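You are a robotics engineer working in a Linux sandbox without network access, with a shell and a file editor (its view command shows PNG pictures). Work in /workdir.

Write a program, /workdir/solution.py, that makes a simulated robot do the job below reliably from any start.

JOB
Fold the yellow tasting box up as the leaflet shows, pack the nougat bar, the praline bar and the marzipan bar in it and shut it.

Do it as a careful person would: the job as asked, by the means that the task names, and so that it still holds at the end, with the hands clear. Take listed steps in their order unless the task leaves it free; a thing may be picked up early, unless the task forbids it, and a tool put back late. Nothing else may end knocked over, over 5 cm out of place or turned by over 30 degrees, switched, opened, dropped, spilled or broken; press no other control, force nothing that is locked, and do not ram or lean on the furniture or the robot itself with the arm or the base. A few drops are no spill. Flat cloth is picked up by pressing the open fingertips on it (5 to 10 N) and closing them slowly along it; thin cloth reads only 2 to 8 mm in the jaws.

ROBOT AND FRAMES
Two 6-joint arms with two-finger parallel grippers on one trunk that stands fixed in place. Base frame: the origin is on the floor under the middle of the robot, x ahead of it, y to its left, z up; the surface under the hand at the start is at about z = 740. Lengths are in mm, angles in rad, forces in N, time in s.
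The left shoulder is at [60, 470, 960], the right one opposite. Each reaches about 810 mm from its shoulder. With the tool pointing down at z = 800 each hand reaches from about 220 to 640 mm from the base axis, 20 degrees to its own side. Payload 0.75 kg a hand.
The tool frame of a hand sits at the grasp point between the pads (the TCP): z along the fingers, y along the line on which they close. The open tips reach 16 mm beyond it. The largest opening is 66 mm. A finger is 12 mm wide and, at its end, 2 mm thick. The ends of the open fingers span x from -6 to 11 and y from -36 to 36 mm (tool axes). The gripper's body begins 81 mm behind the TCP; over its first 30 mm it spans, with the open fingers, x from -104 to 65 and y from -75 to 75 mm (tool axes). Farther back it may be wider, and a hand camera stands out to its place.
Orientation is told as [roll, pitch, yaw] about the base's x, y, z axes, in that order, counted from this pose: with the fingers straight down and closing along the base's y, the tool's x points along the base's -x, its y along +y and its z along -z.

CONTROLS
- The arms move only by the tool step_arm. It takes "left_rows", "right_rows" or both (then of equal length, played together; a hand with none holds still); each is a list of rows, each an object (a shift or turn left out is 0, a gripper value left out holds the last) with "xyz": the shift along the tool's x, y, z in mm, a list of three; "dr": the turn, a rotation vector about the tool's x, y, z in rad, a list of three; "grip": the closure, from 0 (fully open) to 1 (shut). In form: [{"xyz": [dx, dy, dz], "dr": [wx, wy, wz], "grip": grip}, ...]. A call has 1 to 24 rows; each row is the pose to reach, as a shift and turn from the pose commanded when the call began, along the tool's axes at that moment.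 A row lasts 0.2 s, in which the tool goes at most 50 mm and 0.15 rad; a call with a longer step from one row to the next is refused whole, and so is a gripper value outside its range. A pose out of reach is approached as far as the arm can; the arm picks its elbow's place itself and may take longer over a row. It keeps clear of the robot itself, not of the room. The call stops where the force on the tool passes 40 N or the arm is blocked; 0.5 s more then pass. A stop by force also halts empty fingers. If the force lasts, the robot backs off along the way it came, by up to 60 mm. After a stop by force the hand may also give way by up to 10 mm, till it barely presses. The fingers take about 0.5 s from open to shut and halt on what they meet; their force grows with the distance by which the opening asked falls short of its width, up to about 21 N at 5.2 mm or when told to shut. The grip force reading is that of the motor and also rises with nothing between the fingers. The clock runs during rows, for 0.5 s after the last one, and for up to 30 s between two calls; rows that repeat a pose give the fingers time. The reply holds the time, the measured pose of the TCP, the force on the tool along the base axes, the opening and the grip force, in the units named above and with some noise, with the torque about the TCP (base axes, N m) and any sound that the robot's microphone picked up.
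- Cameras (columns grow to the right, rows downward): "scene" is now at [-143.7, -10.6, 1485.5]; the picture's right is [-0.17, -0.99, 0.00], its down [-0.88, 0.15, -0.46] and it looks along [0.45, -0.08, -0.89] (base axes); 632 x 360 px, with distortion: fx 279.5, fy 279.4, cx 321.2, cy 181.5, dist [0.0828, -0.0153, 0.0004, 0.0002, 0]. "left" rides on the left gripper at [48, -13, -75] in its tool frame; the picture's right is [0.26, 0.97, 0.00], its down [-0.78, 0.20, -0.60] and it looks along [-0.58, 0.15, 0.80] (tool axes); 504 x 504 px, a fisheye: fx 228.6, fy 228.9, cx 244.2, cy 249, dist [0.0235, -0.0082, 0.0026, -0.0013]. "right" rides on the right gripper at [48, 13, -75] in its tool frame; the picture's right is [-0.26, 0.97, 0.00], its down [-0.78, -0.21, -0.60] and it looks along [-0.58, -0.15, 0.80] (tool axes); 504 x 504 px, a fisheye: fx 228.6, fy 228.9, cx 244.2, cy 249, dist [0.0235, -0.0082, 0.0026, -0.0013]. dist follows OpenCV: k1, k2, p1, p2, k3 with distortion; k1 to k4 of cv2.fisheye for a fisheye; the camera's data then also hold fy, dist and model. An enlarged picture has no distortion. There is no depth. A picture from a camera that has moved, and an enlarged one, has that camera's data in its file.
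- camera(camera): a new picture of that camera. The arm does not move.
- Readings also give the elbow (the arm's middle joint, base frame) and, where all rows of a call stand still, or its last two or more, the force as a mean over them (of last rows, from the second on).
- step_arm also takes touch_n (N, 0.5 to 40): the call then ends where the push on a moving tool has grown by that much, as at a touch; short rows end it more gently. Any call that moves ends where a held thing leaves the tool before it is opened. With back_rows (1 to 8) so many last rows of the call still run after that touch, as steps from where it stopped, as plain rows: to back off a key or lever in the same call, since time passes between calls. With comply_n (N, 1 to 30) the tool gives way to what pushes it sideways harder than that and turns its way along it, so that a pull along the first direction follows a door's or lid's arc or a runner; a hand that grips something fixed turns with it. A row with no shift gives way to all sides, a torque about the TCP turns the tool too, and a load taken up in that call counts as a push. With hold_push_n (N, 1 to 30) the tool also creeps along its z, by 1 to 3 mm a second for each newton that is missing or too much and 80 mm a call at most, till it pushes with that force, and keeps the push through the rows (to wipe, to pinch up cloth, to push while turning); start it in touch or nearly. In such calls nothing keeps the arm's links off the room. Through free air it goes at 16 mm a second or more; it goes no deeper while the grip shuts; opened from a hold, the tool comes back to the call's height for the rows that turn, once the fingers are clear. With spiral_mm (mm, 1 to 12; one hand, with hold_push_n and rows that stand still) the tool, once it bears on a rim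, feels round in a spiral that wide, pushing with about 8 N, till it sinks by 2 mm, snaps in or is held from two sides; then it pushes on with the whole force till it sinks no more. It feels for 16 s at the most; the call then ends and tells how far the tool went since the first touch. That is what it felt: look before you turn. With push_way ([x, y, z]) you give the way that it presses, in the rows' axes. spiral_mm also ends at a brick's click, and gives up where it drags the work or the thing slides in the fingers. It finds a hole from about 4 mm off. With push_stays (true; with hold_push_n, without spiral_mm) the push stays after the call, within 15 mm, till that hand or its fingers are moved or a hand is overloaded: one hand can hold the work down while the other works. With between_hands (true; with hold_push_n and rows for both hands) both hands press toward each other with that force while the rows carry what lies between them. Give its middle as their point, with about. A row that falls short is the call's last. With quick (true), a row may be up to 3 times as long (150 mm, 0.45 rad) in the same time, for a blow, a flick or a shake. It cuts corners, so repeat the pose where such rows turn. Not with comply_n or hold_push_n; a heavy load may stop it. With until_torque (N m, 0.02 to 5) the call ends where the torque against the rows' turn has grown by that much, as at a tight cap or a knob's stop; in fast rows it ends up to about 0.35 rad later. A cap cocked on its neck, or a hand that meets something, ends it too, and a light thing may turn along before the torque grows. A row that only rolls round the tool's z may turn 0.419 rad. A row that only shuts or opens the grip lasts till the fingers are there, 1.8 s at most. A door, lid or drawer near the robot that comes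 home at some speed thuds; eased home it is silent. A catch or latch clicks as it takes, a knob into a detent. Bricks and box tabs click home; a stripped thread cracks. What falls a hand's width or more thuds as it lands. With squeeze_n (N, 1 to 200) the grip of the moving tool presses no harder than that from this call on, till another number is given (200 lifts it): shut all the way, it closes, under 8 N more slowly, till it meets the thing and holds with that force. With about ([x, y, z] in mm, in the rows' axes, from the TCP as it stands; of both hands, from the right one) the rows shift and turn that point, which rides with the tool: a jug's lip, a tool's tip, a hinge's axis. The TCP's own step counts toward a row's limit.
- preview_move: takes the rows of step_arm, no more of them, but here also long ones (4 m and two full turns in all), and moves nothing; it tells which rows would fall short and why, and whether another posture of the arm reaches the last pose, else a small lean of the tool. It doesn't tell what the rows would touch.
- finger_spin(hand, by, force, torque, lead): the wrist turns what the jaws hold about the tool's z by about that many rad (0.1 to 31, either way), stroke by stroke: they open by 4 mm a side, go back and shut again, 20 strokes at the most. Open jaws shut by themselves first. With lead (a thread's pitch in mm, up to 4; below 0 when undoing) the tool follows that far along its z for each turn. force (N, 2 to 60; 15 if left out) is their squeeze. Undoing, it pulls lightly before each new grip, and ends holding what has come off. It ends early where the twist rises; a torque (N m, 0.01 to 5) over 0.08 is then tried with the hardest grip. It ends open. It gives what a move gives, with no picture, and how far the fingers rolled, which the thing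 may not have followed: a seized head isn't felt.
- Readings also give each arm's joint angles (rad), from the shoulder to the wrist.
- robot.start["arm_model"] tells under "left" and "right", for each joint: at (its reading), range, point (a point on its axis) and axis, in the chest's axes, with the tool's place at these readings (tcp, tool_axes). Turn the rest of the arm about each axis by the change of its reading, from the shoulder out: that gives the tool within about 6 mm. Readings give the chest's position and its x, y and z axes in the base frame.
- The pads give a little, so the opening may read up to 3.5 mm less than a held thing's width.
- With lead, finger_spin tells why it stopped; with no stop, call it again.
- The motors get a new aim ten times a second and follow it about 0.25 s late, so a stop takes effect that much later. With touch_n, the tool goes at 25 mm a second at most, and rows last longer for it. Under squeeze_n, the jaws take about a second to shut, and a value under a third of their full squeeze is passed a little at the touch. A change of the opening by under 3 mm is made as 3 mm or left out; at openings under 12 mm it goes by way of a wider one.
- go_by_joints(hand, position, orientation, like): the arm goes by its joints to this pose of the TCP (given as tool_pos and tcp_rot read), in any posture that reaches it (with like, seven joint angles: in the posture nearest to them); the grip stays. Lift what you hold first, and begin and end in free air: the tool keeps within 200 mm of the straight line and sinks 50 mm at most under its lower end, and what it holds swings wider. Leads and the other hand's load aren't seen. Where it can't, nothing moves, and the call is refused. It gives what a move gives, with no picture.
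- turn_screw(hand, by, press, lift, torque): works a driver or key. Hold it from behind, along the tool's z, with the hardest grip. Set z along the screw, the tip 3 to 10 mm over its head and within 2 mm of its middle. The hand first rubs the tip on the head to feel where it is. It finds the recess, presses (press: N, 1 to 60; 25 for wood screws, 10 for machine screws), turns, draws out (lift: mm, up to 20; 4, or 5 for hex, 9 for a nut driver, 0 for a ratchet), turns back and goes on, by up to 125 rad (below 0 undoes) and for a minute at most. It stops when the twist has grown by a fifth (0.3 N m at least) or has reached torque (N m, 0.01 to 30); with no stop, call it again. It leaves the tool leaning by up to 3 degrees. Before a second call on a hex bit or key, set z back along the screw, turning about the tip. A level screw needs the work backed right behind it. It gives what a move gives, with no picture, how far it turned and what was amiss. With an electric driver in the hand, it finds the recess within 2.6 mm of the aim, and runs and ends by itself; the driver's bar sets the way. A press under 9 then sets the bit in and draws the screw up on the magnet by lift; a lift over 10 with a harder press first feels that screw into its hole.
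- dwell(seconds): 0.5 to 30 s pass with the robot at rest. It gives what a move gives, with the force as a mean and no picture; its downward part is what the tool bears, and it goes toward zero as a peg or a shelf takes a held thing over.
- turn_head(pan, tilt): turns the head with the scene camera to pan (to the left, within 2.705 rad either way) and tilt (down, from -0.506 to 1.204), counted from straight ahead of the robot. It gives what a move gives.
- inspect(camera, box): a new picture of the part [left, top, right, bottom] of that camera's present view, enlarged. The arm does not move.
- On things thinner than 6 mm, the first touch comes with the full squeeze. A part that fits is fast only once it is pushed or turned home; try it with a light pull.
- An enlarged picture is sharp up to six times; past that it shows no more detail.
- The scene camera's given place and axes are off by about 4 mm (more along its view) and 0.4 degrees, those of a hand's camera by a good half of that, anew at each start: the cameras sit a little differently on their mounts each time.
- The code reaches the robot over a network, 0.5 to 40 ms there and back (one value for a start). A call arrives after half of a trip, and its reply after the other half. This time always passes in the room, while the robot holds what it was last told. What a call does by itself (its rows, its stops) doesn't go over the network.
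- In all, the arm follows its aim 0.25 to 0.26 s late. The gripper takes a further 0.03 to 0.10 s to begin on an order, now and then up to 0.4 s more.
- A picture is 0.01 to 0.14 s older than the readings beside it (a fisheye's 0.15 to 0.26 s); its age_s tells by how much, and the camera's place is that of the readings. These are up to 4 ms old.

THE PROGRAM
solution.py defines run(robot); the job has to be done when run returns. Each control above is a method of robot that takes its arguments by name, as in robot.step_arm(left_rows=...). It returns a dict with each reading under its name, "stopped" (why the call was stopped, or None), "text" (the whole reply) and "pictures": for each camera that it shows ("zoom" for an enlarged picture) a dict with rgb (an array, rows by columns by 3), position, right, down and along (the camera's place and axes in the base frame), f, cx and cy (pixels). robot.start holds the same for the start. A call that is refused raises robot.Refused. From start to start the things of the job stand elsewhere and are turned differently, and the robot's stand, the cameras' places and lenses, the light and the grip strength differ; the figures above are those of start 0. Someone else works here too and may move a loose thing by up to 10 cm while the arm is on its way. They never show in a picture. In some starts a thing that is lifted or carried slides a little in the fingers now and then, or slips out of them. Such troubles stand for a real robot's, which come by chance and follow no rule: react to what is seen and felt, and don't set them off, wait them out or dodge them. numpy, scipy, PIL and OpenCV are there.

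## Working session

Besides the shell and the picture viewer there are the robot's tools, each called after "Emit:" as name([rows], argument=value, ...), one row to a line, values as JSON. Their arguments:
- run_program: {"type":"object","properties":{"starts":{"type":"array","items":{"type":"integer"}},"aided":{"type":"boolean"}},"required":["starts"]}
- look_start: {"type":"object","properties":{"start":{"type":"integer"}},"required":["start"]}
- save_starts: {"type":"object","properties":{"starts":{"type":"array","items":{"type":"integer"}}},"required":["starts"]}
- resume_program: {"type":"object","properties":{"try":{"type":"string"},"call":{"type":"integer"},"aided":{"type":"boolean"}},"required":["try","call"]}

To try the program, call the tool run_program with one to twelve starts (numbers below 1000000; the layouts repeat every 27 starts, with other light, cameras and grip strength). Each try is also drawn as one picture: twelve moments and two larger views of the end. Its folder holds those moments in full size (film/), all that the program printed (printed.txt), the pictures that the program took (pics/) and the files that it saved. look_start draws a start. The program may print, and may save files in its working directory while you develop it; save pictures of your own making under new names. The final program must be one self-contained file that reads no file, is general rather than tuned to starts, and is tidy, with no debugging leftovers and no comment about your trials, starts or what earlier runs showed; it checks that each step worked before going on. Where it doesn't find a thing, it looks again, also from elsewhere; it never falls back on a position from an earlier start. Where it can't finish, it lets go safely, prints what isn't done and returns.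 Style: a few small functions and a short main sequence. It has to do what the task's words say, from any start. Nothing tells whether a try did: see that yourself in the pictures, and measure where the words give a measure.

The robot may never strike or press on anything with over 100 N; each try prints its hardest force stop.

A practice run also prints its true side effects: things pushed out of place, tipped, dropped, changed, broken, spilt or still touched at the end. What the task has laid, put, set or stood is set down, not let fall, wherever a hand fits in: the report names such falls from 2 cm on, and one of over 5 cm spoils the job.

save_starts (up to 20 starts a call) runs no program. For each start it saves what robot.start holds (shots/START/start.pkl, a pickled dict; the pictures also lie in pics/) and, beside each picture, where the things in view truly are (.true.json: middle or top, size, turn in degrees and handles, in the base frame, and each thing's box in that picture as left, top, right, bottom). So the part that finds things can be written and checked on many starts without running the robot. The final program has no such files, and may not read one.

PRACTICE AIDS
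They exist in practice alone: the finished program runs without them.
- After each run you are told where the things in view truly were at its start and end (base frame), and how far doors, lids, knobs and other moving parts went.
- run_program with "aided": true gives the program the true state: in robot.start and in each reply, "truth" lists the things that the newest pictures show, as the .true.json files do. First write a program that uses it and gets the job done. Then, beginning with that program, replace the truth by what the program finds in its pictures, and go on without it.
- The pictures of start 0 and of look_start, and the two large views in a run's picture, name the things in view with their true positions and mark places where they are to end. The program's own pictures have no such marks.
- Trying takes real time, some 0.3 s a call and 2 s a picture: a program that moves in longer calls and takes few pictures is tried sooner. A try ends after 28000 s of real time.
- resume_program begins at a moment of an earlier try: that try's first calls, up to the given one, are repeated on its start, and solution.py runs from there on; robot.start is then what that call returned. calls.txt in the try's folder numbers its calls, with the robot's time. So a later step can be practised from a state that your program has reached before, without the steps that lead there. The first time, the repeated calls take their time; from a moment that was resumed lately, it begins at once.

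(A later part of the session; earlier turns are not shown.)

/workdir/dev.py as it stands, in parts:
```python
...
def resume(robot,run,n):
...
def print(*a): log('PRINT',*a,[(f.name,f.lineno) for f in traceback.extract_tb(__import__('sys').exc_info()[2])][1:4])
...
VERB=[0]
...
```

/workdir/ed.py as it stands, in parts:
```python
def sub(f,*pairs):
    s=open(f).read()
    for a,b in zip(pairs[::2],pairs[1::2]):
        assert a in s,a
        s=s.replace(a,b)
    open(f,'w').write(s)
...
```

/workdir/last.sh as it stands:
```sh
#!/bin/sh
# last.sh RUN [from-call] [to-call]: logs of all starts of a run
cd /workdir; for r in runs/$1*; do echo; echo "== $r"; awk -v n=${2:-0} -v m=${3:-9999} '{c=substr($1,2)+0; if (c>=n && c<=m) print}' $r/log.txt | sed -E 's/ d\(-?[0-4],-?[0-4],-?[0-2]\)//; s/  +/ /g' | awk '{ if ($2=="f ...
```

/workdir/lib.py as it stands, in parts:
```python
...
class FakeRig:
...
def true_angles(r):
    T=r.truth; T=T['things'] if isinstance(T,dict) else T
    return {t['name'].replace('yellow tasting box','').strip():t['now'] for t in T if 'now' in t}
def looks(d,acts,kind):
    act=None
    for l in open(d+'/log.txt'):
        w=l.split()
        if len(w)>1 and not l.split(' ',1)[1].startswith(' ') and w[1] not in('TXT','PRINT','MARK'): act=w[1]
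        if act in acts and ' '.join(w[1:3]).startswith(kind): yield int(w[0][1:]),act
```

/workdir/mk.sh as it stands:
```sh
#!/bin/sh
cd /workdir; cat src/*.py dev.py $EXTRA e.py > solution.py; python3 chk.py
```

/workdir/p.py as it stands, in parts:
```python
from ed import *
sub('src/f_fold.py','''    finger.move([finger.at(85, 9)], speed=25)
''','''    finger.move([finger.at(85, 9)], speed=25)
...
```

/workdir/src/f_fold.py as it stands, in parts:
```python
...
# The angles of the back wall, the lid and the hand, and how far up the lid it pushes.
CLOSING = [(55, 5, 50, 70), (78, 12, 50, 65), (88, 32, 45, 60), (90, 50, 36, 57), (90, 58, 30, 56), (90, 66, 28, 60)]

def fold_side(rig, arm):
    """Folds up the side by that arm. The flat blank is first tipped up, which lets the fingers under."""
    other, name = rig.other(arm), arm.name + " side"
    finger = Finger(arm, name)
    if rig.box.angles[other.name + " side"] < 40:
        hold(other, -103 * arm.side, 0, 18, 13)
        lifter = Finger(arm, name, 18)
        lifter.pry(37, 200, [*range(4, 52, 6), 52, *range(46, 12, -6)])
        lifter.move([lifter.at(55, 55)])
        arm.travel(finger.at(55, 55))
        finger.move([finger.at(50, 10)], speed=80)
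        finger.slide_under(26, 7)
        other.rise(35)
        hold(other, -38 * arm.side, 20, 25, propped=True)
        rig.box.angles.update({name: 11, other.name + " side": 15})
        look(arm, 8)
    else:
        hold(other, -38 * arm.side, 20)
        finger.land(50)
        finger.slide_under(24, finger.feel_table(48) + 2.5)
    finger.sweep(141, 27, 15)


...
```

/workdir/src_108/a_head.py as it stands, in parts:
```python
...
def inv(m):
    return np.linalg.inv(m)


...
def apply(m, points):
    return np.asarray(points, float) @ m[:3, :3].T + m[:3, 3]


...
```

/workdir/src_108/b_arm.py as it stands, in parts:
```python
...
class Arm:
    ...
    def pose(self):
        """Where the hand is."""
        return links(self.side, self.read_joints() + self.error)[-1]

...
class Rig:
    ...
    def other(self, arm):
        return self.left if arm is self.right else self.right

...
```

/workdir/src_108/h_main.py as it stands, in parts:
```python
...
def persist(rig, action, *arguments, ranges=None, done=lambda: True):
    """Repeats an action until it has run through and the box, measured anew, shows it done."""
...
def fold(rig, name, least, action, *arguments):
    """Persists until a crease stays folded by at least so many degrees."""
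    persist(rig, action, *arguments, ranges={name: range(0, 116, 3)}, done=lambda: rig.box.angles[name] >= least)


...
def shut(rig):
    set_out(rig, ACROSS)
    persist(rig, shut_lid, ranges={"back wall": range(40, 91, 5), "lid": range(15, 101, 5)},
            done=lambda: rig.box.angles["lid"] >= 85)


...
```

```bash
cd /workdir; cat > t41.py <<'E'
from lib import *
for pat in sys.argv[1:]:
  for d in sorted(glob.glob(f'runs/{pat}*')):
    L=[n for n,a in looks(d,['shut_lid'],'look l')]
    R=[n for n,a in looks(d,['shut_lid'],'look r')]
    if len(L)<2: continue
    n=L[1]; run=d[5:]; o=[]
    for k in range(n,R[1]+1):
        r=FakeRig(run,k); M=inv(r.box.pose); p=apply(M@r.left.pose(),-33*Y)[1:]
        o.append(f'{90-np.degrees(np.arctan2(p[1]-39.7,61.5-p[0])):.0f}')
    A=true_angles(r)
    print(run,' '.join(o),'true',[round(A.get(k,-1)) for k in('back wall','lid','lid flap')])
E
python3 t41.py 109 108 106
```

```text
109_start58 38 59 60 69 69 69 69 68 true [91, 68, 55]
109_start61 38 63 62 73 73 73 73 73 true [91, 74, 51]
109_start62 28 58 60 67 68 68 68 67 true [91, 70, 58]
109_start81 34 60 60 69 69 69 69 69 true [91, 66, 55]
109_start84 37 61 61 70 70 70 70 70 true [91, 71, 56]
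109_start86 30 60 60 69 69 69 70 68 true [91, 70, 56]
109_start88 43 60 60 69 69 69 70 70 true [91, 70, 56]
109_start89 38 60 60 69 70 70 70 70 true [91, 71, 53]
109_start91 31 59 59 68 68 68 68 68 true [91, 68, 57]
109_start92 34 59 59 68 69 69 69 68 true [91, 69, 57]
109_start94 35 59 60 70 70 70 70 69 true [91, 71, 55]
108_start31 39 64 67 67 67 67 69 true [91, 65, 46]
108_start34 34 67 66 66 66 66 66 true [91, 65, 50]
108_start35 37 61 61 61 61 61 29 28 21 -60 -60 -60 -60 -60 -60 -60 -60 true [50, 34, -1]
108_start54 36 65 67 67 67 67 65 true [91, 65, 48]
108_start55 37 62 68 68 68 68 68 true [91, 68, 46]
108_start56 34 68 70 70 70 71 70 true [91, 67, 52]
108_start57 35 63 68 68 68 68 68 true [91, 66, 44]
108_start60 41 63 67 67 67 67 66 true [91, 66, 46]
108_start63 35 64 68 68 68 68 68 true [91, 67, 47]
108_start64 42 61 66 66 66 66 65 true [91, 66, 46]
108_start65 37 64 66 66 66 66 66 true [91, 66, 48]
108_start66 39 65 65 65 65 65 64 true [91, 64, 46]
106_start34 35 69 70 70 70 70 70 true [46, 31, 57]
106_start36 38 68 68 69 69 69 68 true [91, 67, 51]
106_start38 40 66 67 67 67 67 67 true [91, 66, 49]
106_start39 33 65 67 67 67 67 67 true [91, 68, 53]
106_start40 31 62 67 67 67 67 66 true [91, 68, 47]
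106_start59 35 68 69 69 69 69 71 true [91, 67, 50]
```

```bash
cd /workdir; cat ed.py; cat e_full.py; python3 - <<'E'
from ed import *
sub('src/f_fold.py','(90, 58, 30, 56), (90, 66, 28, 60)]','(90, 58, 30, 56), (90, 62, 28, 59)]',
 '''    if rig.box.angles[other.name + " side"] < 40:''','''    if rig.box.angles["right side"] < 25:''')
sub('src/h_main.py','''    persist(rig, shut_lid, ranges={"back wall": range(40, 91, 5), "lid": range(15, 101, 5)},
''','''    persist(rig, shut_lid, ranges={"back wall": range(40, 91, 5), "lid": range(15, 101, 5), "lid flap": (35, 55, 85)},
''')
E
cat > e.py <<'E'
def experiment(robot):
    rig=resume(robot,'109_start67',105); VERB[0]=1
    fold(rig,'right side',76,fold_side,rig.right); fold(rig,'left side',76,fold_side,rig.left)
E
./mk.sh
```

```text
def sub(f,*pairs):
    s=open(f).read()
    for a,b in zip(pairs[::2],pairs[1::2]):
        assert a in s,a
        s=s.replace(a,b)
    open(f,'w').write(s)
def put(f,name,text):
    """replace top-level def or method"""
    import re
    s=open(f).read(); m=re.search(r'^( *)def '+name+r'\(.*?(?=^\1(?:def |class |# ---|[A-Z_, ]+ = )|^(?:def |class |# ---|[A-Z_, ]+ = )|\Z)',s,re.S|re.M); assert m,name
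    tail=s[m.start():m.end()]; nl=len(tail)-len(tail.rstrip('\n'))
    open(f,'w').write(s[:m.start()]+text.strip('\n')+'\n'*nl+s[m.end():])
def experiment(robot):
    VERB[0]=1; FAILS[0]=7; steps(Rig(robot),0,9)
```

Emit:
resume_program(try="109_start67", call=105, aided=true)

```text
start 67: the program ran to its end; ended at 245 s after 57 calls; force stops 0; side effects: none; picture: runs/110_start67/film.png
truly, at the start (base frame, mm): yellow tasting box middle [424.0, -48.0, 741.0], turned 165.0 degrees; nougat bar middle [388.0, -400.0, 750.0], turned -141.0 degrees; yellow tasting box inside top [423.0, -50.0, 743.0], turned 165.0 degrees; praline bar middle [542.0, -318.0, 750.0], turned -65.0 degrees; marzipan bar middle [591.0, 279.0, 750.0], turned -104.0 degrees; yellow tasting box right front ear middle [348.0, 55.0, 741.0], turned to -0.0 degrees (shut 90.0, open 0.0); yellow tasting box lid middle [384.0, -199.0, 741.0], turned to -0.0 degrees (shut 90.0, open 0.0); yellow tasting box lid flap middle [366.0, -267.0, 741.0], turned to 0.0 degrees (shut 90.0, open 0.0); yellow tasting box right side middle [327.0, -23.0, 741.0], turned to 0.0 degrees (shut 90.0, open 0.0); yellow tasting box right lid wing middle [296.0, -178.0, 741.0], turned to 0.0 degrees (shut 90.0, open 0.0); yellow tasting box back wall middle [403.0, -126.0, 741.0], turned to -0.0 degrees (shut 90.0, open 0.0); yellow tasting box left lid wing middle [471.0, -224.0, 741.0], turned to 0.0 degrees (shut 90.0, open 0.0); yellow tasting box right back ear middle [307.0, -100.0, 741.0], turned to 0.0 degrees (shut 90.0, open 0.0); yellow tasting box front wall middle [444.0, 29.0, 741.0], turned to -0.0 degrees (shut 90.0, open 0.0); yellow tasting box wall top middle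 [450.0, 50.0, 741.0], turned to -0.0 degrees (shut 90.0, open 0.0); yellow tasting box inner wall middle [455.0, 71.0, 741.0], turned to 0.0 degrees (shut 90.0, open 0.0)
truly, at the end (base frame, mm): yellow tasting box middle [380.0, 7.0, 742.0], turned -91.0 degrees; nougat bar middle [388.0, -400.0, 750.0], turned -141.0 degrees; yellow tasting box inside top [382.0, 7.0, 743.0], turned -91.0 degrees; praline bar middle [542.0, -318.0, 750.0], turned -65.0 degrees; marzipan bar middle [591.0, 279.0, 750.0], turned -104.0 degrees; yellow tasting box left front ear middle [300.0, 93.0, 760.0], turned to -4.1 degrees (shut 90.0, open 0.0); yellow tasting box left side middle [381.0, 90.0, 760.0], turned to 84.2 degrees (shut 90.0, open 0.0); yellow tasting box right front ear middle [298.0, -77.0, 760.0], turned to -0.1 degrees (shut 90.0, open 0.0); yellow tasting box right side middle [379.0, -78.0, 760.0], turned to 80.4 degrees (shut 90.0, open 0.0); yellow tasting box left back ear middle [460.0, 91.0, 760.0], turned to -4.1 degrees (shut 90.0, open 0.0); yellow tasting box right back ear middle [459.0, -79.0, 760.0], turned to 0.0 degrees (shut 90.0, open 0.0)
truly, parts that move: yellow tasting box right front ear turns from 90 (shut) to 0 (open) degrees: -0 at the start, -14.5 to 0.6 on the way, -0.1 at the end; yellow tasting box lid turns from 90 (shut) to 0 (open) degrees: -0 at the start, -0.1 to 0.3 on the way, -0 at the end; yellow tasting box lid flap turns from 90 (shut) to 0 (open) degrees: 0 at the start, 0 to 0.1 on the way, 0.1 at the end; yellow tasting box right side turns from 90 (shut) to 0 (open) degrees: 0 at the start, -0.1 to 140.9 on the way, 80.4 at the end; yellow tasting box right lid wing turns from 90 (shut) to 0 (open) degrees: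 0 at the start, 0 to 0.1 on the way, 0 at the end; yellow tasting box back wall turns from 90 (shut) to 0 (open) degrees: -0 at the start, -0.1 to 7.3 on the way, 0 at the end; yellow tasting box left lid wing turns from 90 (shut) to 0 (open) degrees: 0 at the start, 0 to 4.5 on the way, 1.4 at the end; yellow tasting box right back ear turns from 90 (shut) to 0 (open) degrees: 0 at the start, -14.5 to 0 on the way, 0 at the end
```

```bash
cd /workdir; W=500 ./last.sh 110; cp e_full.py e.py; ./mk.sh; python3 mock.py | tail -5
```

```text
== runs/110_start67

#105 fold_side right | look l [3,0,-2] 0.01 378,5,-90 LS=15 RS=80 | held (-38, 20) [-40,20,4] | look r [3,0,0] 0.01 378,6,-91 (49,2)/(48,-1) (25,3)/(24,5) (19,21)/(23,15) | peek 378,8,-90 RS=141/80 RBE=-14/-0 RFE=-14/-0 | survey 0.02 379,7,-90 RFE=-0 RS=84 RBE=0
#135 fold_side left | look r [1,0,2] 0.01 379,7,-90 | held (38, 20) [39,20,5] | look l [-1,-2,2] 0.01 379,7,-90 RS=80 (46,3)/(48,-1) (26,4)/(24,5) (20,17)/(23,15) | peek 380,6,-91 LS=141/16 LBE=-16/-0 LFE=-16/0 | survey 0.02 380,7,-91 d(-0,-5,0) LFE=-4 LS=84 LBE=-4
#520 MARK after 8 shut t 761.200000000001 real 38
```

Emit:
run_program(starts=[82,83,85,87,90,93,108,111,113,115,118,121], aided=true)

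```text
start 82: the program ran to its end; ended at 942 s after 578 calls; force stops 0; side effects: none; picture: runs/111_start82/film.png
truly, at the start (base frame, mm): yellow tasting box middle [389.0, 81.0, 741.0], turned 157.0 degrees; nougat bar middle [358.0, -293.0, 750.0], turned 175.0 degrees; yellow tasting box inside top [389.0, 79.0, 743.0], turned 157.0 degrees; praline bar middle [468.0, -255.0, 750.0], turned -18.0 degrees; marzipan bar middle [407.0, 328.0, 750.0], turned 24.0 degrees; yellow tasting box left lid wing middle [411.0, -100.0, 741.0], turned to 0.0 degrees (shut 90.0, open 0.0); yellow tasting box lid flap middle [302.0, -128.0, 741.0], turned to 0.0 degrees (shut 90.0, open 0.0); yellow tasting box lid middle [329.0, -63.0, 741.0], turned to -0.0 degrees (shut 90.0, open 0.0); yellow tasting box left back ear middle [450.0, -31.0, 741.0], turned to 0.0 degrees (shut 90.0, open 0.0); yellow tasting box back wall middle [358.0, 7.0, 741.0], turned to -0.0 degrees (shut 90.0, open 0.0); yellow tasting box right lid wing middle [245.0, -30.0, 741.0], turned to 0.0 degrees (shut 90.0, open 0.0); yellow tasting box left side middle [482.0, 42.0, 741.0], turned to 0.0 degrees (shut 90.0, open 0.0); yellow tasting box right front ear middle [328.0, 194.0, 741.0], turned to 0.0 degrees (shut 90.0, open 0.0); yellow tasting box right side middle [297.0, 119.0, 741.0], turned to 0.0 degrees (shut 90.0, open 0.0); yellow tasting box right back ear middle [266.0, 46.0, 741.0], turned to 0.0 degrees (shut 90.0, open 0.0); yellow tasting box front wall middle [420.0, 155.0, 741.0], turned to -0.0 degrees (shut 90.0, open 0.0)
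truly, at the end (base frame, mm): yellow tasting box middle [396.0, -93.0, 741.0], turned 2.0 degrees; nougat bar middle [406.0, -90.0, 753.0], turned -179.0 degrees; yellow tasting box inside top [396.0, -92.0, 743.0], turned 2.0 degrees; praline bar middle [442.0, -89.0, 753.0], turned 1.0 degrees; marzipan bar middle [353.0, -95.0, 753.0], turned -179.0 degrees; yellow tasting box wall top middle [398.0, -152.0, 779.0], turned to 81.7 degrees (shut 90.0, open 0.0); yellow tasting box front wall middle [398.0, -155.0, 760.0], turned to 89.2 degrees (shut 90.0, open 0.0); yellow tasting box inner wall middle [398.0, -148.0, 761.0], turned to 97.1 degrees (shut 90.0, open 0.0); yellow tasting box left side middle [314.0, -97.0, 760.0], turned to 88.3 degrees (shut 90.0, open 0.0); yellow tasting box lid flap middle [393.0, -11.0, 890.0], turned to 62.8 degrees (shut 90.0, open 0.0); yellow tasting box left lid wing middle [318.0, -20.0, 830.0], turned to 97.2 degrees (shut 90.0, open 0.0); yellow tasting box right side middle [478.0, -90.0, 760.0], turned to 88.3 degrees (shut 90.0, open 0.0); yellow tasting box left back ear middle [333.0, -36.0, 760.0], turned to 85.5 degrees (shut 90.0, open 0.0); yellow tasting box lid middle [392.0, -4.0, 827.0], turned to 33.9 degrees (shut 90.0, open 0.0)
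truly, parts that move: yellow tasting box left lid wing turns from 90 (shut) to 0 (open) degrees: 0 at the start, 0 to 165.6 on the way, 97.2 at the end; yellow tasting box lid flap turns from 90 (shut) to 0 (open) degrees: 0 at the start, 0 to 108.6 on the way, 62.8 at the end; yellow tasting box lid turns from 90 (shut) to 0 (open) degrees: -0 at the start, -0.1 to 60.8 on the way, 33.9 at the end; yellow tasting box left back ear turns from 90 (shut) to 0 (open) degrees: 0 at the start, -11.7 to 151.5 on the way, 85.5 at the end; yellow tasting box back wall turns from 90 (shut) to 0 (open) degrees: -0 at the start, -0.8 to 91.8 on the way, 74.6 at the end; yellow tasting box right lid wing turns from 90 (shut) to 0 (open) degrees: 0 at the start, 0 to 150.3 on the way, 87.7 at the end; yellow tasting box left side turns from 90 (shut) to 0 (open) degrees: 0 at the start, -0.1 to 139.6 on the way, 88.3 at the end; yellow tasting box right front ear turns from 90 (shut) to 0 (open) degrees: 0 at the start, -7.2 to 146.7 on the way, 89.5 at the end

start 83: the program ran to its end; ended at 1117 s after 689 calls; force stops 1, the hardest at 40 N; side effects: none; picture: runs/111_start83/film.png
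truly, at the start (base frame, mm): yellow tasting box middle [435.0, 21.0, 741.0], turned -26.0 degrees; nougat bar middle [412.0, -315.0, 750.0], turned -68.0 degrees; yellow tasting box inside top [436.0, 23.0, 743.0], turned -26.0 degrees; praline bar middle [576.0, -255.0, 750.0], turned 72.0 degrees; marzipan bar middle [358.0, 284.0, 750.0], turned -5.0 degrees; yellow tasting box inner wall middle [381.0, -90.0, 741.0], turned to 0.0 degrees (shut 90.0, open 0.0); yellow tasting box wall top middle [391.0, -71.0, 741.0], turned to -0.0 degrees (shut 90.0, open 0.0); yellow tasting box front wall middle [400.0, -51.0, 741.0], turned to -0.0 degrees (shut 90.0, open 0.0); yellow tasting box right front ear middle [490.0, -95.0, 741.0], turned to -0.0 degrees (shut 90.0, open 0.0); yellow tasting box left front ear middle [310.0, -8.0, 741.0], turned to 0.0 degrees (shut 90.0, open 0.0); yellow tasting box left back ear middle [380.0, 136.0, 741.0], turned to 0.0 degrees (shut 90.0, open 0.0); yellow tasting box left side middle [345.0, 65.0, 741.0], turned to 0.0 degrees (shut 90.0, open 0.0); yellow tasting box right side middle [526.0, -22.0, 741.0], turned to 0.0 degrees (shut 90.0, open 0.0); yellow tasting box left lid wing middle [423.0, 203.0, 741.0], turned to 0.0 degrees (shut 90.0, open 0.0); yellow tasting box back wall middle [470.0, 94.0, 741.0], turned to -0.0 degrees (shut 90.0, open 0.0); yellow tasting box lid middle [503.0, 161.0, 741.0], turned to -0.0 degrees (shut 90.0, open 0.0)
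truly, at the end (base frame, mm): yellow tasting box middle [393.0, -62.0, 741.0], turned -1.0 degrees; nougat bar middle [438.0, -58.0, 753.0], turned -2.0 degrees; yellow tasting box inside top [393.0, -61.0, 743.0], turned -1.0 degrees; praline bar middle [393.0, -54.0, 753.0], turned -179.0 degrees; marzipan bar middle [347.0, -65.0, 753.0], turned -1.0 degrees; yellow tasting box wall top middle [392.0, -121.0, 778.0], turned to 92.9 degrees (shut 90.0, open 0.0); yellow tasting box front wall middle [392.0, -124.0, 760.0], turned to 89.2 degrees (shut 90.0, open 0.0); yellow tasting box inner wall middle [392.0, -117.0, 760.0], turned to 86.0 degrees (shut 90.0, open 0.0); yellow tasting box lid flap middle [393.0, -19.0, 889.0], turned to 37.4 degrees (shut 90.0, open 0.0); yellow tasting box left side middle [311.0, -61.0, 760.0], turned to 90.6 degrees (shut 90.0, open 0.0); yellow tasting box left lid wing middle [316.0, -6.0, 824.0], turned to 87.5 degrees (shut 90.0, open 0.0); yellow tasting box lid middle [394.0, 7.0, 826.0], turned to 52.6 degrees (shut 90.0, open 0.0)
truly, parts that move: yellow tasting box inner wall turns from 90 (shut) to 0 (open) degrees: 0 at the start, 0 to 124.4 on the way, 86 at the end; yellow tasting box wall top turns from 90 (shut) to 0 (open) degrees: -0 at the start, -0 to 95.2 on the way, 92.9 at the end; yellow tasting box front wall turns from 90 (shut) to 0 (open) degrees: -0 at the start, -1.5 to 90.8 on the way, 89.2 at the end; yellow tasting box right front ear turns from 90 (shut) to 0 (open) degrees: -0 at the start, -11 to 148.1 on the way, 89.4 at the end; yellow tasting box left front ear turns from 90 (shut) to 0 (open) degrees: 0 at the start, -0.7 to 153.6 on the way, 89.4 at the end; yellow tasting box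 left back ear turns from 90 (shut) to 0 (open) degrees: 0 at the start, -0.7 to 147.6 on the way, 87 at the end; yellow tasting box left side turns from 90 (shut) to 0 (open) degrees: 0 at the start, -0.1 to 134.5 on the way, 90.6 at the end; yellow tasting box right side turns from 90 (shut) to 0 (open) degrees: 0 at the start, 0 to 139.4 on the way, 90.7 at the end

start 85: the program ran to its end; ended at 914 s after 580 calls; force stops 0; side effects: none; picture: runs/111_start85/film.png
truly, at the start (base frame, mm): yellow tasting box middle [478.0, -55.0, 741.0], turned 7.0 degrees; nougat bar middle [370.0, -277.0, 750.0], turned 1.0 degrees; yellow tasting box inside top [478.0, -53.0, 743.0], turned 7.0 degrees; praline bar middle [570.0, -272.0, 750.0], turned -176.0 degrees; marzipan bar middle [487.0, 314.0, 750.0], turned -165.0 degrees; yellow tasting box left lid wing middle [369.0, 91.0, 741.0], turned to 0.0 degrees (shut 90.0, open 0.0); yellow tasting box left back ear middle [369.0, 12.0, 741.0], turned to 0.0 degrees (shut 90.0, open 0.0); yellow tasting box lid middle [459.0, 99.0, 741.0], turned to -0.0 degrees (shut 90.0, open 0.0); yellow tasting box back wall middle [468.0, 25.0, 741.0], turned to -0.0 degrees (shut 90.0, open 0.0); yellow tasting box lid flap middle [450.0, 169.0, 741.0], turned to 0.0 degrees (shut 90.0, open 0.0); yellow tasting box left side middle [378.0, -67.0, 741.0], turned to 0.0 degrees (shut 90.0, open 0.0); yellow tasting box left front ear middle [389.0, -147.0, 741.0], turned to 0.0 degrees (shut 90.0, open 0.0); yellow tasting box right lid wing middle [548.0, 113.0, 741.0], turned to 0.0 degrees (shut 90.0, open 0.0); yellow tasting box inner wall middle [493.0, -178.0, 741.0], turned to 0.0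 degrees (shut 90.0, open 0.0); yellow tasting box wall top middle [490.0, -156.0, 741.0], turned to -0.0 degrees (shut 90.0, open 0.0); yellow tasting box front wall middle [488.0, -135.0, 741.0], turned to -0.0 degrees (shut 90.0, open 0.0)
truly, at the end (base frame, mm): yellow tasting box middle [383.0, -48.0, 741.0], turned 0.0 degrees; yellow tasting box inside top [383.0, -47.0, 743.0], turned 0.0 degrees; yellow tasting box wall top middle [383.0, -107.0, 779.0], turned to 80.9 degrees (shut 90.0, open 0.0); yellow tasting box front wall middle [383.0, -110.0, 760.0], turned to 89.2 degrees (shut 90.0, open 0.0); yellow tasting box inner wall middle [383.0, -103.0, 761.0], turned to 97.8 degrees (shut 90.0, open 0.0); yellow tasting box lid flap middle [383.0, -98.0, 761.0], turned to 83.6 degrees (shut 90.0, open 0.0); yellow tasting box left side middle [302.0, -48.0, 760.0], turned to 89.4 degrees (shut 90.0, open 0.0); yellow tasting box left lid wing middle [307.0, -43.0, 763.0], turned to 94.1 degrees (shut 90.0, open 0.0); yellow tasting box lid middle [383.0, -41.0, 777.0], turned to 95.5 degrees (shut 90.0, open 0.0); yellow tasting box right side middle [465.0, -49.0, 760.0], turned to 89.4 degrees (shut 90.0, open 0.0)
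truly, parts that move: yellow tasting box left lid wing turns from 90 (shut) to 0 (open) degrees: 0 at the start, -0.1 to 162.7 on the way, 94.1 at the end; yellow tasting box left back ear turns from 90 (shut) to 0 (open) degrees: 0 at the start, -4.9 to 149.5 on the way, 89.7 at the end; yellow tasting box lid turns from 90 (shut) to 0 (open) degrees: -0 at the start, -0.1 to 95.5 on the way, 95.5 at the end; yellow tasting box back wall turns from 90 (shut) to 0 (open) degrees: -0 at the start, -4.1 to 90.7 on the way, 86.2 at the end; yellow tasting box lid flap turns from 90 (shut) to 0 (open) degrees: 0 at the start, 0 to 111.9 on the way, 83.6 at the end; yellow tasting box left side turns from 90 (shut) to 0 (open) degrees: 0 at the start, -0.1 to 136.6 on the way, 89.4 at the end; yellow tasting box left front ear turns from 90 (shut) to 0 (open) degrees: 0 at the start, -5 to 152.1 on the way, 89.4 at the end; yellow tasting box right lid wing turns from 90 (shut) to 0 (open) degrees: 0 at the start, 0 to 158.1 on the way, 91.9 at the end

start 87: the program ran to its end; ended at 1082 s after 653 calls; force stops 0; side effects: none; picture: runs/111_start87/film.png
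truly, at the start (base frame, mm): yellow tasting box middle [438.0, -33.0, 741.0], turned 10.0 degrees; nougat bar middle [528.0, -225.0, 750.0], turned 128.0 degrees; yellow tasting box inside top [438.0, -31.0, 743.0], turned 10.0 degrees; praline bar middle [471.0, -372.0, 750.0], turned -108.0 degrees; marzipan bar middle [472.0, 383.0, 750.0], turned 103.0 degrees; yellow tasting box left lid wing middle [322.0, 107.0, 741.0], turned to 0.0 degrees (shut 90.0, open 0.0); yellow tasting box left back ear middle [326.0, 29.0, 741.0], turned to 0.0 degrees (shut 90.0, open 0.0); yellow tasting box left front ear middle [353.0, -129.0, 741.0], turned to 0.0 degrees (shut 90.0, open 0.0); yellow tasting box lid middle [412.0, 120.0, 741.0], turned to -0.0 degrees (shut 90.0, open 0.0); yellow tasting box back wall middle [424.0, 46.0, 741.0], turned to -0.0 degrees (shut 90.0, open 0.0); yellow tasting box inner wall middle [459.0, -155.0, 741.0], turned to 0.0 degrees (shut 90.0, open 0.0); yellow tasting box wall top middle [455.0, -133.0, 741.0], turned to -0.0 degrees (shut 90.0, open 0.0); yellow tasting box front wall middle [452.0, -112.0, 741.0], turned to -0.0 degrees (shut 90.0, open 0.0); yellow tasting box lid flap middle [400.0, 190.0, 741.0], turned to 0.0 degrees (shut 90.0, open 0.0); yellow tasting box left side middle [339.0, -50.0, 741.0], turned to 0.0 degrees (shut 90.0, open 0.0); yellow tasting box right lid wing middle [500.0, 138.0, 741.0], turned to 0.0 degrees (shut 90.0, open 0.0)
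truly, at the end (base frame, mm): yellow tasting box middle [391.0, -61.0, 741.0], turned 3.0 degrees; nougat bar middle [393.0, -52.0, 753.0], turned -175.0 degrees; yellow tasting box inside top [391.0, -59.0, 743.0], turned 3.0 degrees; praline bar middle [436.0, -56.0, 753.0], turned 2.0 degrees; marzipan bar middle [346.0, -62.0, 753.0], turned -178.0 degrees; yellow tasting box wall top middle [394.0, -119.0, 779.0], turned to 90.5 degrees (shut 90.0, open 0.0); yellow tasting box front wall middle [394.0, -123.0, 760.0], turned to 89.2 degrees (shut 90.0, open 0.0); yellow tasting box inner wall middle [394.0, -116.0, 760.0], turned to 88.4 degrees (shut 90.0, open 0.0); yellow tasting box lid flap middle [389.0, -17.0, 887.0], turned to 45.5 degrees (shut 90.0, open 0.0); yellow tasting box left side middle [310.0, -65.0, 760.0], turned to 89.4 degrees (shut 90.0, open 0.0); yellow tasting box left lid wing middle [311.0, -8.0, 825.0], turned to 88.0 degrees (shut 90.0, open 0.0); yellow tasting box lid middle [388.0, 9.0, 826.0], turned to 52.3 degrees (shut 90.0, open 0.0)
truly, parts that move: yellow tasting box left lid wing turns from 90 (shut) to 0 (open) degrees: 0 at the start, -0.1 to 159.3 on the way, 88 at the end; yellow tasting box left back ear turns from 90 (shut) to 0 (open) degrees: 0 at the start, -0.6 to 145.6 on the way, 87.6 at the end; yellow tasting box left front ear turns from 90 (shut) to 0 (open) degrees: 0 at the start, -0.7 to 153.9 on the way, 89.4 at the end; yellow tasting box lid turns from 90 (shut) to 0 (open) degrees: -0 at the start, -0.2 to 89.4 on the way, 52.3 at the end; yellow tasting box back wall turns from 90 (shut) to 0 (open) degrees: -0 at the start, -0.1 to 90.7 on the way, 68.2 at the end; yellow tasting box inner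 wall turns from 90 (shut) to 0 (open) degrees: 0 at the start, 0 to 124.9 on the way, 88.4 at the end; yellow tasting box wall top turns from 90 (shut) to 0 (open) degrees: -0 at the start, -0 to 92.4 on the way, 90.5 at the end; yellow tasting box front wall turns from 90 (shut) to 0 (open) degrees: -0 at the start, -0 to 90.8 on the way, 89.2 at the end

start 90: the program ran to its end; ended at 873 s after 532 calls; force stops 0; side effects: none; picture: runs/111_start90/film.png
truly, at the start (base frame, mm): yellow tasting box middle [389.0, -120.0, 741.0], turned -88.0 degrees; nougat bar middle [434.0, -333.0, 750.0], turned 38.0 degrees; yellow tasting box inside top [391.0, -120.0, 743.0], turned -88.0 degrees; praline bar middle [618.0, -309.0, 750.0], turned 114.0 degrees; marzipan bar middle [544.0, 343.0, 750.0], turned -80.0 degrees; yellow tasting box right side middle [393.0, -220.0, 741.0], turned to 0.0 degrees (shut 90.0, open 0.0); yellow tasting box left front ear middle [305.0, -23.0, 741.0], turned to 0.0 degrees (shut 90.0, open 0.0); yellow tasting box right front ear middle [312.0, -222.0, 741.0], turned to 0.0 degrees (shut 90.0, open 0.0); yellow tasting box right back ear middle [472.0, -217.0, 741.0], turned to 0.0 degrees (shut 90.0, open 0.0); yellow tasting box left side middle [386.0, -20.0, 741.0], turned to 0.0 degrees (shut 90.0, open 0.0); yellow tasting box wall top middle [287.0, -123.0, 741.0], turned to -0.0 degrees (shut 90.0, open 0.0); yellow tasting box inner wall middle [266.0, -124.0, 741.0], turned to -0.0 degrees (shut 90.0, open 0.0); yellow tasting box front wall middle [309.0, -123.0, 741.0], turned to -0.0 degrees (shut 90.0, open 0.0); yellow tasting box right lid wing middle [550.0, -205.0, 741.0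], turned to 0.0 degrees (shut 90.0, open 0.0); yellow tasting box left back ear middle [465.0, -17.0, 741.0], turned to 0.0 degrees (shut 90.0, open 0.0); yellow tasting box back wall middle [470.0, -117.0, 741.0], turned to -0.0 degrees (shut 90.0, open 0.0)
truly, at the end (base frame, mm): yellow tasting box middle [381.0, -51.0, 741.0], turned 0.0 degrees; yellow tasting box inside top [381.0, -50.0, 743.0], turned 0.0 degrees; yellow tasting box wall top middle [381.0, -110.0, 779.0], turned to 78.4 degrees (shut 90.0, open 0.0); yellow tasting box front wall middle [381.0, -113.0, 760.0], turned to 89.3 degrees (shut 90.0, open 0.0); yellow tasting box inner wall middle [381.0, -106.0, 762.0], turned to 100.2 degrees (shut 90.0, open 0.0); yellow tasting box lid flap middle [381.0, -102.0, 765.0], turned to 85.0 degrees (shut 90.0, open 0.0); yellow tasting box left side middle [299.0, -51.0, 760.0], turned to 88.9 degrees (shut 90.0, open 0.0); yellow tasting box left lid wing middle [304.0, -46.0, 765.0], turned to 90.2 degrees (shut 90.0, open 0.0); yellow tasting box lid middle [381.0, -44.0, 779.0], turned to 93.8 degrees (shut 90.0, open 0.0)
truly, parts that move: yellow tasting box right side turns from 90 (shut) to 0 (open) degrees: 0 at the start, -0.1 to 138.6 on the way, 88.9 at the end; yellow tasting box left front ear turns from 90 (shut) to 0 (open) degrees: 0 at the start, -7.2 to 152.8 on the way, 89.4 at the end; yellow tasting box right front ear turns from 90 (shut) to 0 (open) degrees: 0 at the start, -9.2 to 149.4 on the way, 89.5 at the end; yellow tasting box right back ear turns from 90 (shut) to 0 (open) degrees: 0 at the start, -9.2 to 146.3 on the way, 89.3 at the end; yellow tasting box left side turns from 90 (shut) to 0 (open) degrees: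 0 at the start, -0.1 to 137.7 on the way, 88.9 at the end; yellow tasting box wall top turns from 90 (shut) to 0 (open) degrees: -0 at the start, -0 to 83.1 on the way, 78.4 at the end; yellow tasting box inner wall turns from 90 (shut) to 0 (open) degrees: -0 at the start, -0 to 126.6 on the way, 100.2 at the end; yellow tasting box front wall turns from 90 (shut) to 0 (open) degrees: -0 at the start, -0.2 to 91.8 on the way, 89.3 at the end

start 93: the program ran to its end; ended at 954 s after 590 calls; force stops 0; side effects: none; picture: runs/111_start93/film.png
truly, at the start (base frame, mm): yellow tasting box middle [445.0, 135.0, 741.0], turned 147.0 degrees; nougat bar middle [435.0, -317.0, 750.0], turned -154.0 degrees; yellow tasting box inside top [444.0, 134.0, 743.0], turned 147.0 degrees; praline bar middle [574.0, -256.0, 750.0], turned 165.0 degrees; marzipan bar middle [468.0, 396.0, 750.0], turned 25.0 degrees; yellow tasting box right side middle [361.0, 190.0, 741.0], turned to 0.0 degrees (shut 90.0, open 0.0); yellow tasting box right front ear middle [405.0, 258.0, 741.0], turned to 0.0 degrees (shut 90.0, open 0.0); yellow tasting box right back ear middle [318.0, 123.0, 741.0], turned to 0.0 degrees (shut 90.0, open 0.0); yellow tasting box front wall middle [489.0, 203.0, 741.0], turned to -0.0 degrees (shut 90.0, open 0.0); yellow tasting box back wall middle [401.0, 68.0, 741.0], turned to -0.0 degrees (shut 90.0, open 0.0); yellow tasting box wall top middle [500.0, 221.0, 741.0], turned to -0.0 degrees (shut 90.0, open 0.0); yellow tasting box inner wall middle [512.0, 239.0, 741.0], turned to 0.0 degrees (shut 90.0, open 0.0); yellow tasting box right lid wing middle [283.0, 53.0, 741.0], turned to 0.0 degrees (shut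 90.0, open 0.0); yellow tasting box lid middle [360.0, 5.0, 741.0], turned to -0.0 degrees (shut 90.0, open 0.0); yellow tasting box left side middle [529.0, 81.0, 741.0], turned to 0.0 degrees (shut 90.0, open 0.0); yellow tasting box left front ear middle [573.0, 149.0, 741.0], turned to 0.0 degrees (shut 90.0, open 0.0)
truly, at the end (base frame, mm): yellow tasting box middle [380.0, -53.0, 741.0], turned -2.0 degrees; yellow tasting box inside top [380.0, -51.0, 743.0], turned -2.0 degrees; yellow tasting box wall top middle [378.0, -111.0, 779.0], turned to 86.0 degrees (shut 90.0, open 0.0); yellow tasting box front wall middle [378.0, -115.0, 760.0], turned to 89.2 degrees (shut 90.0, open 0.0); yellow tasting box inner wall middle [378.0, -107.0, 761.0], turned to 92.9 degrees (shut 90.0, open 0.0); yellow tasting box lid flap middle [378.0, -103.0, 759.0], turned to 82.8 degrees (shut 90.0, open 0.0); yellow tasting box lid middle [380.0, -45.0, 776.0], turned to 96.3 degrees (shut 90.0, open 0.0); yellow tasting box left side middle [298.0, -50.0, 760.0], turned to 89.6 degrees (shut 90.0, open 0.0); yellow tasting box left lid wing middle [304.0, -45.0, 762.0], turned to 93.7 degrees (shut 90.0, open 0.0); yellow tasting box right side middle [461.0, -55.0, 760.0], turned to 89.6 degrees (shut 90.0, open 0.0)
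truly, parts that move: yellow tasting box right side turns from 90 (shut) to 0 (open) degrees: 0 at the start, -0.1 to 137.4 on the way, 89.6 at the end; yellow tasting box right front ear turns from 90 (shut) to 0 (open) degrees: 0 at the start, -6.8 to 149.2 on the way, 89.5 at the end; yellow tasting box right back ear turns from 90 (shut) to 0 (open) degrees: 0 at the start, -6.7 to 150 on the way, 89.6 at the end; yellow tasting box front wall turns from 90 (shut) to 0 (open) degrees: -0 at the start, -0.1 to 91.2 on the way, 89.2 at the end; yellow tasting box back wall turns from 90 (shut) to 0 (open) degrees: -0 at the start, -0.1 to 90.7 on the way, 86.3 at the end; yellow tasting box wall top turns from 90 (shut) to 0 (open) degrees: -0 at the start, -0 to 88 on the way, 86 at the end; yellow tasting box inner wall turns from 90 (shut) to 0 (open) degrees: 0 at the start, 0 to 125 on the way, 92.9 at the end; yellow tasting box right lid wing turns from 90 (shut) to 0 (open) degrees: 0 at the start, 0 to 161.8 on the way, 93.5 at the end

start 108: the program ran to its end; ended at 896 s after 548 calls; force stops 0; side effects: none; picture: runs/111_start108/film.png
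truly, at the start (base frame, mm): yellow tasting box middle [451.0, 51.0, 741.0], turned -165.0 degrees; nougat bar middle [348.0, -268.0, 750.0], turned -109.0 degrees; yellow tasting box inside top [451.0, 49.0, 743.0], turned -165.0 degrees; praline bar middle [462.0, -299.0, 750.0], turned -160.0 degrees; marzipan bar middle [493.0, 418.0, 750.0], turned -143.0 degrees; yellow tasting box inner wall middle [418.0, 170.0, 741.0], turned to 0.0 degrees (shut 90.0, open 0.0); yellow tasting box wall top middle [424.0, 149.0, 741.0], turned to -0.0 degrees (shut 90.0, open 0.0); yellow tasting box front wall middle [429.0, 128.0, 741.0], turned to -0.0 degrees (shut 90.0, open 0.0); yellow tasting box right front ear middle [333.0, 102.0, 741.0], turned to -0.0 degrees (shut 90.0, open 0.0); yellow tasting box left front ear middle [526.0, 155.0, 741.0], turned to 0.0 degrees (shut 90.0, open 0.0); yellow tasting box right side middle [354.0, 24.0, 741.0], turned to 0.0 degrees (shut 90.0, open 0.0); yellow tasting box right lid wing middle [405.0, -125.0, 741.0], turned to 0.0 degrees (shut 90.0, open 0.0); yellow tasting box lid flap middle [510.0, -167.0, 741.0], turned to 0.0 degrees (shut 90.0, open 0.0); yellow tasting box left side middle [547.0, 77.0, 741.0], turned to 0.0 degrees (shut 90.0, open 0.0); yellow tasting box right back ear middle [375.0, -52.0, 741.0], turned to 0.0 degrees (shut 90.0, open 0.0); yellow tasting box lid middle [492.0, -99.0, 741.0], turned to -0.0 degrees (shut 90.0, open 0.0)
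truly, at the end (base frame, mm): yellow tasting box middle [388.0, -58.0, 741.0], turned -1.0 degrees; yellow tasting box inside top [388.0, -57.0, 743.0], turned -1.0 degrees; yellow tasting box wall top middle [387.0, -117.0, 779.0], turned to 85.3 degrees (shut 90.0, open 0.0); yellow tasting box front wall middle [387.0, -120.0, 760.0], turned to 89.2 degrees (shut 90.0, open 0.0); yellow tasting box inner wall middle [388.0, -113.0, 761.0], turned to 93.6 degrees (shut 90.0, open 0.0); yellow tasting box lid flap middle [388.0, -108.0, 762.0], turned to 83.7 degrees (shut 90.0, open 0.0); yellow tasting box left side middle [307.0, -57.0, 760.0], turned to 89.3 degrees (shut 90.0, open 0.0); yellow tasting box left lid wing middle [311.0, -52.0, 764.0], turned to 89.8 degrees (shut 90.0, open 0.0); yellow tasting box lid middle [388.0, -51.0, 777.0], turned to 95.3 degrees (shut 90.0, open 0.0)
truly, parts that move: yellow tasting box inner wall turns from 90 (shut) to 0 (open) degrees: 0 at the start, 0 to 126.1 on the way, 93.6 at the end; yellow tasting box wall top turns from 90 (shut) to 0 (open) degrees: -0 at the start, -0 to 87.3 on the way, 85.3 at the end; yellow tasting box front wall turns from 90 (shut) to 0 (open) degrees: -0 at the start, -0.1 to 90.8 on the way, 89.2 at the end; yellow tasting box right front ear turns from 90 (shut) to 0 (open) degrees: -0 at the start, -11 to 151.1 on the way, 89.5 at the end; yellow tasting box left front ear turns from 90 (shut) to 0 (open) degrees: 0 at the start, -14.8 to 147.3 on the way, 89.4 at the end; yellow tasting box right side turns from 90 (shut) to 0 (open) degrees: 0 at the start, 0 to 139.2 on the way, 89.3 at the end; yellow tasting box right lid wing turns from 90 (shut) to 0 (open) degrees: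 0 at the start, 0 to 156.7 on the way, 91.1 at the end; yellow tasting box lid flap turns from 90 (shut) to 0 (open) degrees: 0 at the start, 0 to 115 on the way, 83.7 at the end

start 111: the program ran to its end; ended at 907 s after 565 calls; force stops 0; side effects: tasting marzipan broken; picture: runs/111_start111/film.png
truly, at the start (base frame, mm): yellow tasting box middle [481.0, -64.0, 741.0], turned 8.0 degrees; nougat bar middle [436.0, -302.0, 750.0], turned -175.0 degrees; yellow tasting box inside top [481.0, -62.0, 743.0], turned 8.0 degrees; praline bar middle [579.0, -334.0, 750.0], turned 95.0 degrees; marzipan bar middle [396.0, 315.0, 750.0], turned -136.0 degrees; yellow tasting box inner wall middle [499.0, -186.0, 741.0], turned to 0.0 degrees (shut 90.0, open 0.0); yellow tasting box wall top middle [496.0, -165.0, 741.0], turned to -0.0 degrees (shut 90.0, open 0.0); yellow tasting box left front ear middle [394.0, -158.0, 741.0], turned to 0.0 degrees (shut 90.0, open 0.0); yellow tasting box front wall middle [493.0, -143.0, 741.0], turned to -0.0 degrees (shut 90.0, open 0.0); yellow tasting box left lid wing middle [369.0, 80.0, 741.0], turned to 0.0 degrees (shut 90.0, open 0.0); yellow tasting box right front ear middle [591.0, -129.0, 741.0], turned to 0.0 degrees (shut 90.0, open 0.0); yellow tasting box left back ear middle [371.0, 1.0, 741.0], turned to 0.0 degrees (shut 90.0, open 0.0); yellow tasting box left side middle [382.0, -78.0, 741.0], turned to 0.0 degrees (shut 90.0, open 0.0); yellow tasting box lid middle [459.0, 90.0, 741.0], turned to -0.0 degrees (shut 90.0, open 0.0); yellow tasting box lid flap middle [449.0, 160.0, 741.0], turned to 0.0 degrees (shut 90.0, open 0.0); yellow tasting box back wall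 middle [470.0, 16.0, 741.0], turned to -0.0 degrees (shut 90.0, open 0.0)
truly, at the end (base frame, mm): yellow tasting box middle [389.0, -57.0, 741.0], turned -1.0 degrees; yellow tasting box inside top [389.0, -56.0, 743.0], turned -1.0 degrees; yellow tasting box wall top middle [388.0, -116.0, 779.0], turned to 86.8 degrees (shut 90.0, open 0.0); yellow tasting box front wall middle [388.0, -119.0, 760.0], turned to 89.1 degrees (shut 90.0, open 0.0); yellow tasting box inner wall middle [388.0, -112.0, 761.0], turned to 92.1 degrees (shut 90.0, open 0.0); yellow tasting box lid flap middle [388.0, -108.0, 763.0], turned to 84.4 degrees (shut 90.0, open 0.0); yellow tasting box left side middle [307.0, -57.0, 760.0], turned to 89.0 degrees (shut 90.0, open 0.0); yellow tasting box left lid wing middle [313.0, -51.0, 765.0], turned to 92.2 degrees (shut 90.0, open 0.0); yellow tasting box lid middle [389.0, -50.0, 778.0], turned to 94.5 degrees (shut 90.0, open 0.0); yellow tasting box right side middle [471.0, -58.0, 760.0], turned to 89.0 degrees (shut 90.0, open 0.0)
truly, parts that move: yellow tasting box inner wall turns from 90 (shut) to 0 (open) degrees: 0 at the start, 0 to 125.5 on the way, 92.1 at the end; yellow tasting box wall top turns from 90 (shut) to 0 (open) degrees: -0 at the start, -0 to 88.8 on the way, 86.8 at the end; yellow tasting box left front ear turns from 90 (shut) to 0 (open) degrees: 0 at the start, -11.6 to 152.1 on the way, 89.4 at the end; yellow tasting box front wall turns from 90 (shut) to 0 (open) degrees: -0 at the start, -0 to 90.9 on the way, 89.1 at the end; yellow tasting box left lid wing turns from 90 (shut) to 0 (open) degrees: 0 at the start, -0.1 to 159.2 on the way, 92.2 at the end; yellow tasting box right front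 ear turns from 90 (shut) to 0 (open) degrees: 0 at the start, -8.1 to 146.6 on the way, 89.4 at the end; yellow tasting box left back ear turns from 90 (shut) to 0 (open) degrees: 0 at the start, -11.5 to 147.5 on the way, 89.2 at the end; yellow tasting box left side turns from 90 (shut) to 0 (open) degrees: 0 at the start, -0.1 to 139.7 on the way, 89 at the end

start 113: the program ran to its end; ended at 889 s after 533 calls; force stops 0; side effects: none; picture: runs/111_start113/film.png
truly, at the start (base frame, mm): yellow tasting box middle [354.0, -98.0, 741.0], turned 24.0 degrees; nougat bar middle [424.0, -410.0, 750.0], turned -77.0 degrees; yellow tasting box inside top [354.0, -97.0, 743.0], turned 24.0 degrees; praline bar middle [564.0, -249.0, 750.0], turned 142.0 degrees; marzipan bar middle [345.0, 330.0, 750.0], turned -23.0 degrees; yellow tasting box lid middle [291.0, 43.0, 741.0], turned to -0.0 degrees (shut 90.0, open 0.0); yellow tasting box back wall middle [322.0, -25.0, 741.0], turned to -0.0 degrees (shut 90.0, open 0.0); yellow tasting box left lid wing middle [207.0, 9.0, 741.0], turned to 0.0 degrees (shut 90.0, open 0.0); yellow tasting box lid flap middle [262.0, 108.0, 741.0], turned to 0.0 degrees (shut 90.0, open 0.0); yellow tasting box left back ear middle [231.0, -67.0, 741.0], turned to 0.0 degrees (shut 90.0, open 0.0); yellow tasting box right lid wing middle [372.0, 83.0, 741.0], turned to 0.0 degrees (shut 90.0, open 0.0); yellow tasting box inner wall middle [405.0, -211.0, 741.0], turned to 0.0 degrees (shut 90.0, open 0.0); yellow tasting box right back ear middle [413.0, 15.0, 741.0], turned to 0.0 degrees (shut 90.0, open 0.0); yellow tasting box wall top middle [396.0, -192.0, 741.0], turned to -0.0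 degrees (shut 90.0, open 0.0); yellow tasting box front wall middle [387.0, -172.0, 741.0], turned to -0.0 degrees (shut 90.0, open 0.0); yellow tasting box left side middle [263.0, -139.0, 741.0], turned to 0.0 degrees (shut 90.0, open 0.0)
truly, at the end (base frame, mm): yellow tasting box middle [378.0, -59.0, 741.0], turned 0.0 degrees; yellow tasting box inside top [378.0, -58.0, 743.0], turned 0.0 degrees; yellow tasting box wall top middle [377.0, -118.0, 779.0], turned to 81.5 degrees (shut 90.0, open 0.0); yellow tasting box front wall middle [377.0, -121.0, 760.0], turned to 89.2 degrees (shut 90.0, open 0.0); yellow tasting box inner wall middle [377.0, -114.0, 761.0], turned to 97.3 degrees (shut 90.0, open 0.0); yellow tasting box lid flap middle [377.0, -109.0, 762.0], turned to 83.9 degrees (shut 90.0, open 0.0); yellow tasting box left side middle [296.0, -59.0, 760.0], turned to 89.2 degrees (shut 90.0, open 0.0); yellow tasting box left lid wing middle [302.0, -54.0, 764.0], turned to 94.0 degrees (shut 90.0, open 0.0); yellow tasting box lid middle [378.0, -52.0, 777.0], turned to 95.2 degrees (shut 90.0, open 0.0); yellow tasting box right side middle [459.0, -59.0, 760.0], turned to 89.2 degrees (shut 90.0, open 0.0)
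truly, parts that move: yellow tasting box lid turns from 90 (shut) to 0 (open) degrees: -0 at the start, -0 to 95.2 on the way, 95.2 at the end; yellow tasting box back wall turns from 90 (shut) to 0 (open) degrees: -0 at the start, -0.2 to 90.7 on the way, 86.1 at the end; yellow tasting box left lid wing turns from 90 (shut) to 0 (open) degrees: 0 at the start, 0 to 162.3 on the way, 94 at the end; yellow tasting box lid flap turns from 90 (shut) to 0 (open) degrees: 0 at the start, 0 to 108.3 on the way, 83.9 at the end; yellow tasting box left back ear turns from 90 (shut) to 0 (open) degrees: 0 at the start, -7.5 to 148.7 on the way, 89.5 at the end; yellow tasting box right lid wing turns from 90 (shut) to 0 (open) degrees: 0 at the start, 0 to 158.6 on the way, 92.3 at the end; yellow tasting box inner wall turns from 90 (shut) to 0 (open) degrees: 0 at the start, 0 to 132 on the way, 97.3 at the end; yellow tasting box right back ear turns from 90 (shut) to 0 (open) degrees: 0 at the start, -11.5 to 148.2 on the way, 89.5 at the end

start 115: the program ran to its end; ended at 996 s after 631 calls; force stops 1, the hardest at 48 N; side effects: none; picture: runs/111_start115/film.png
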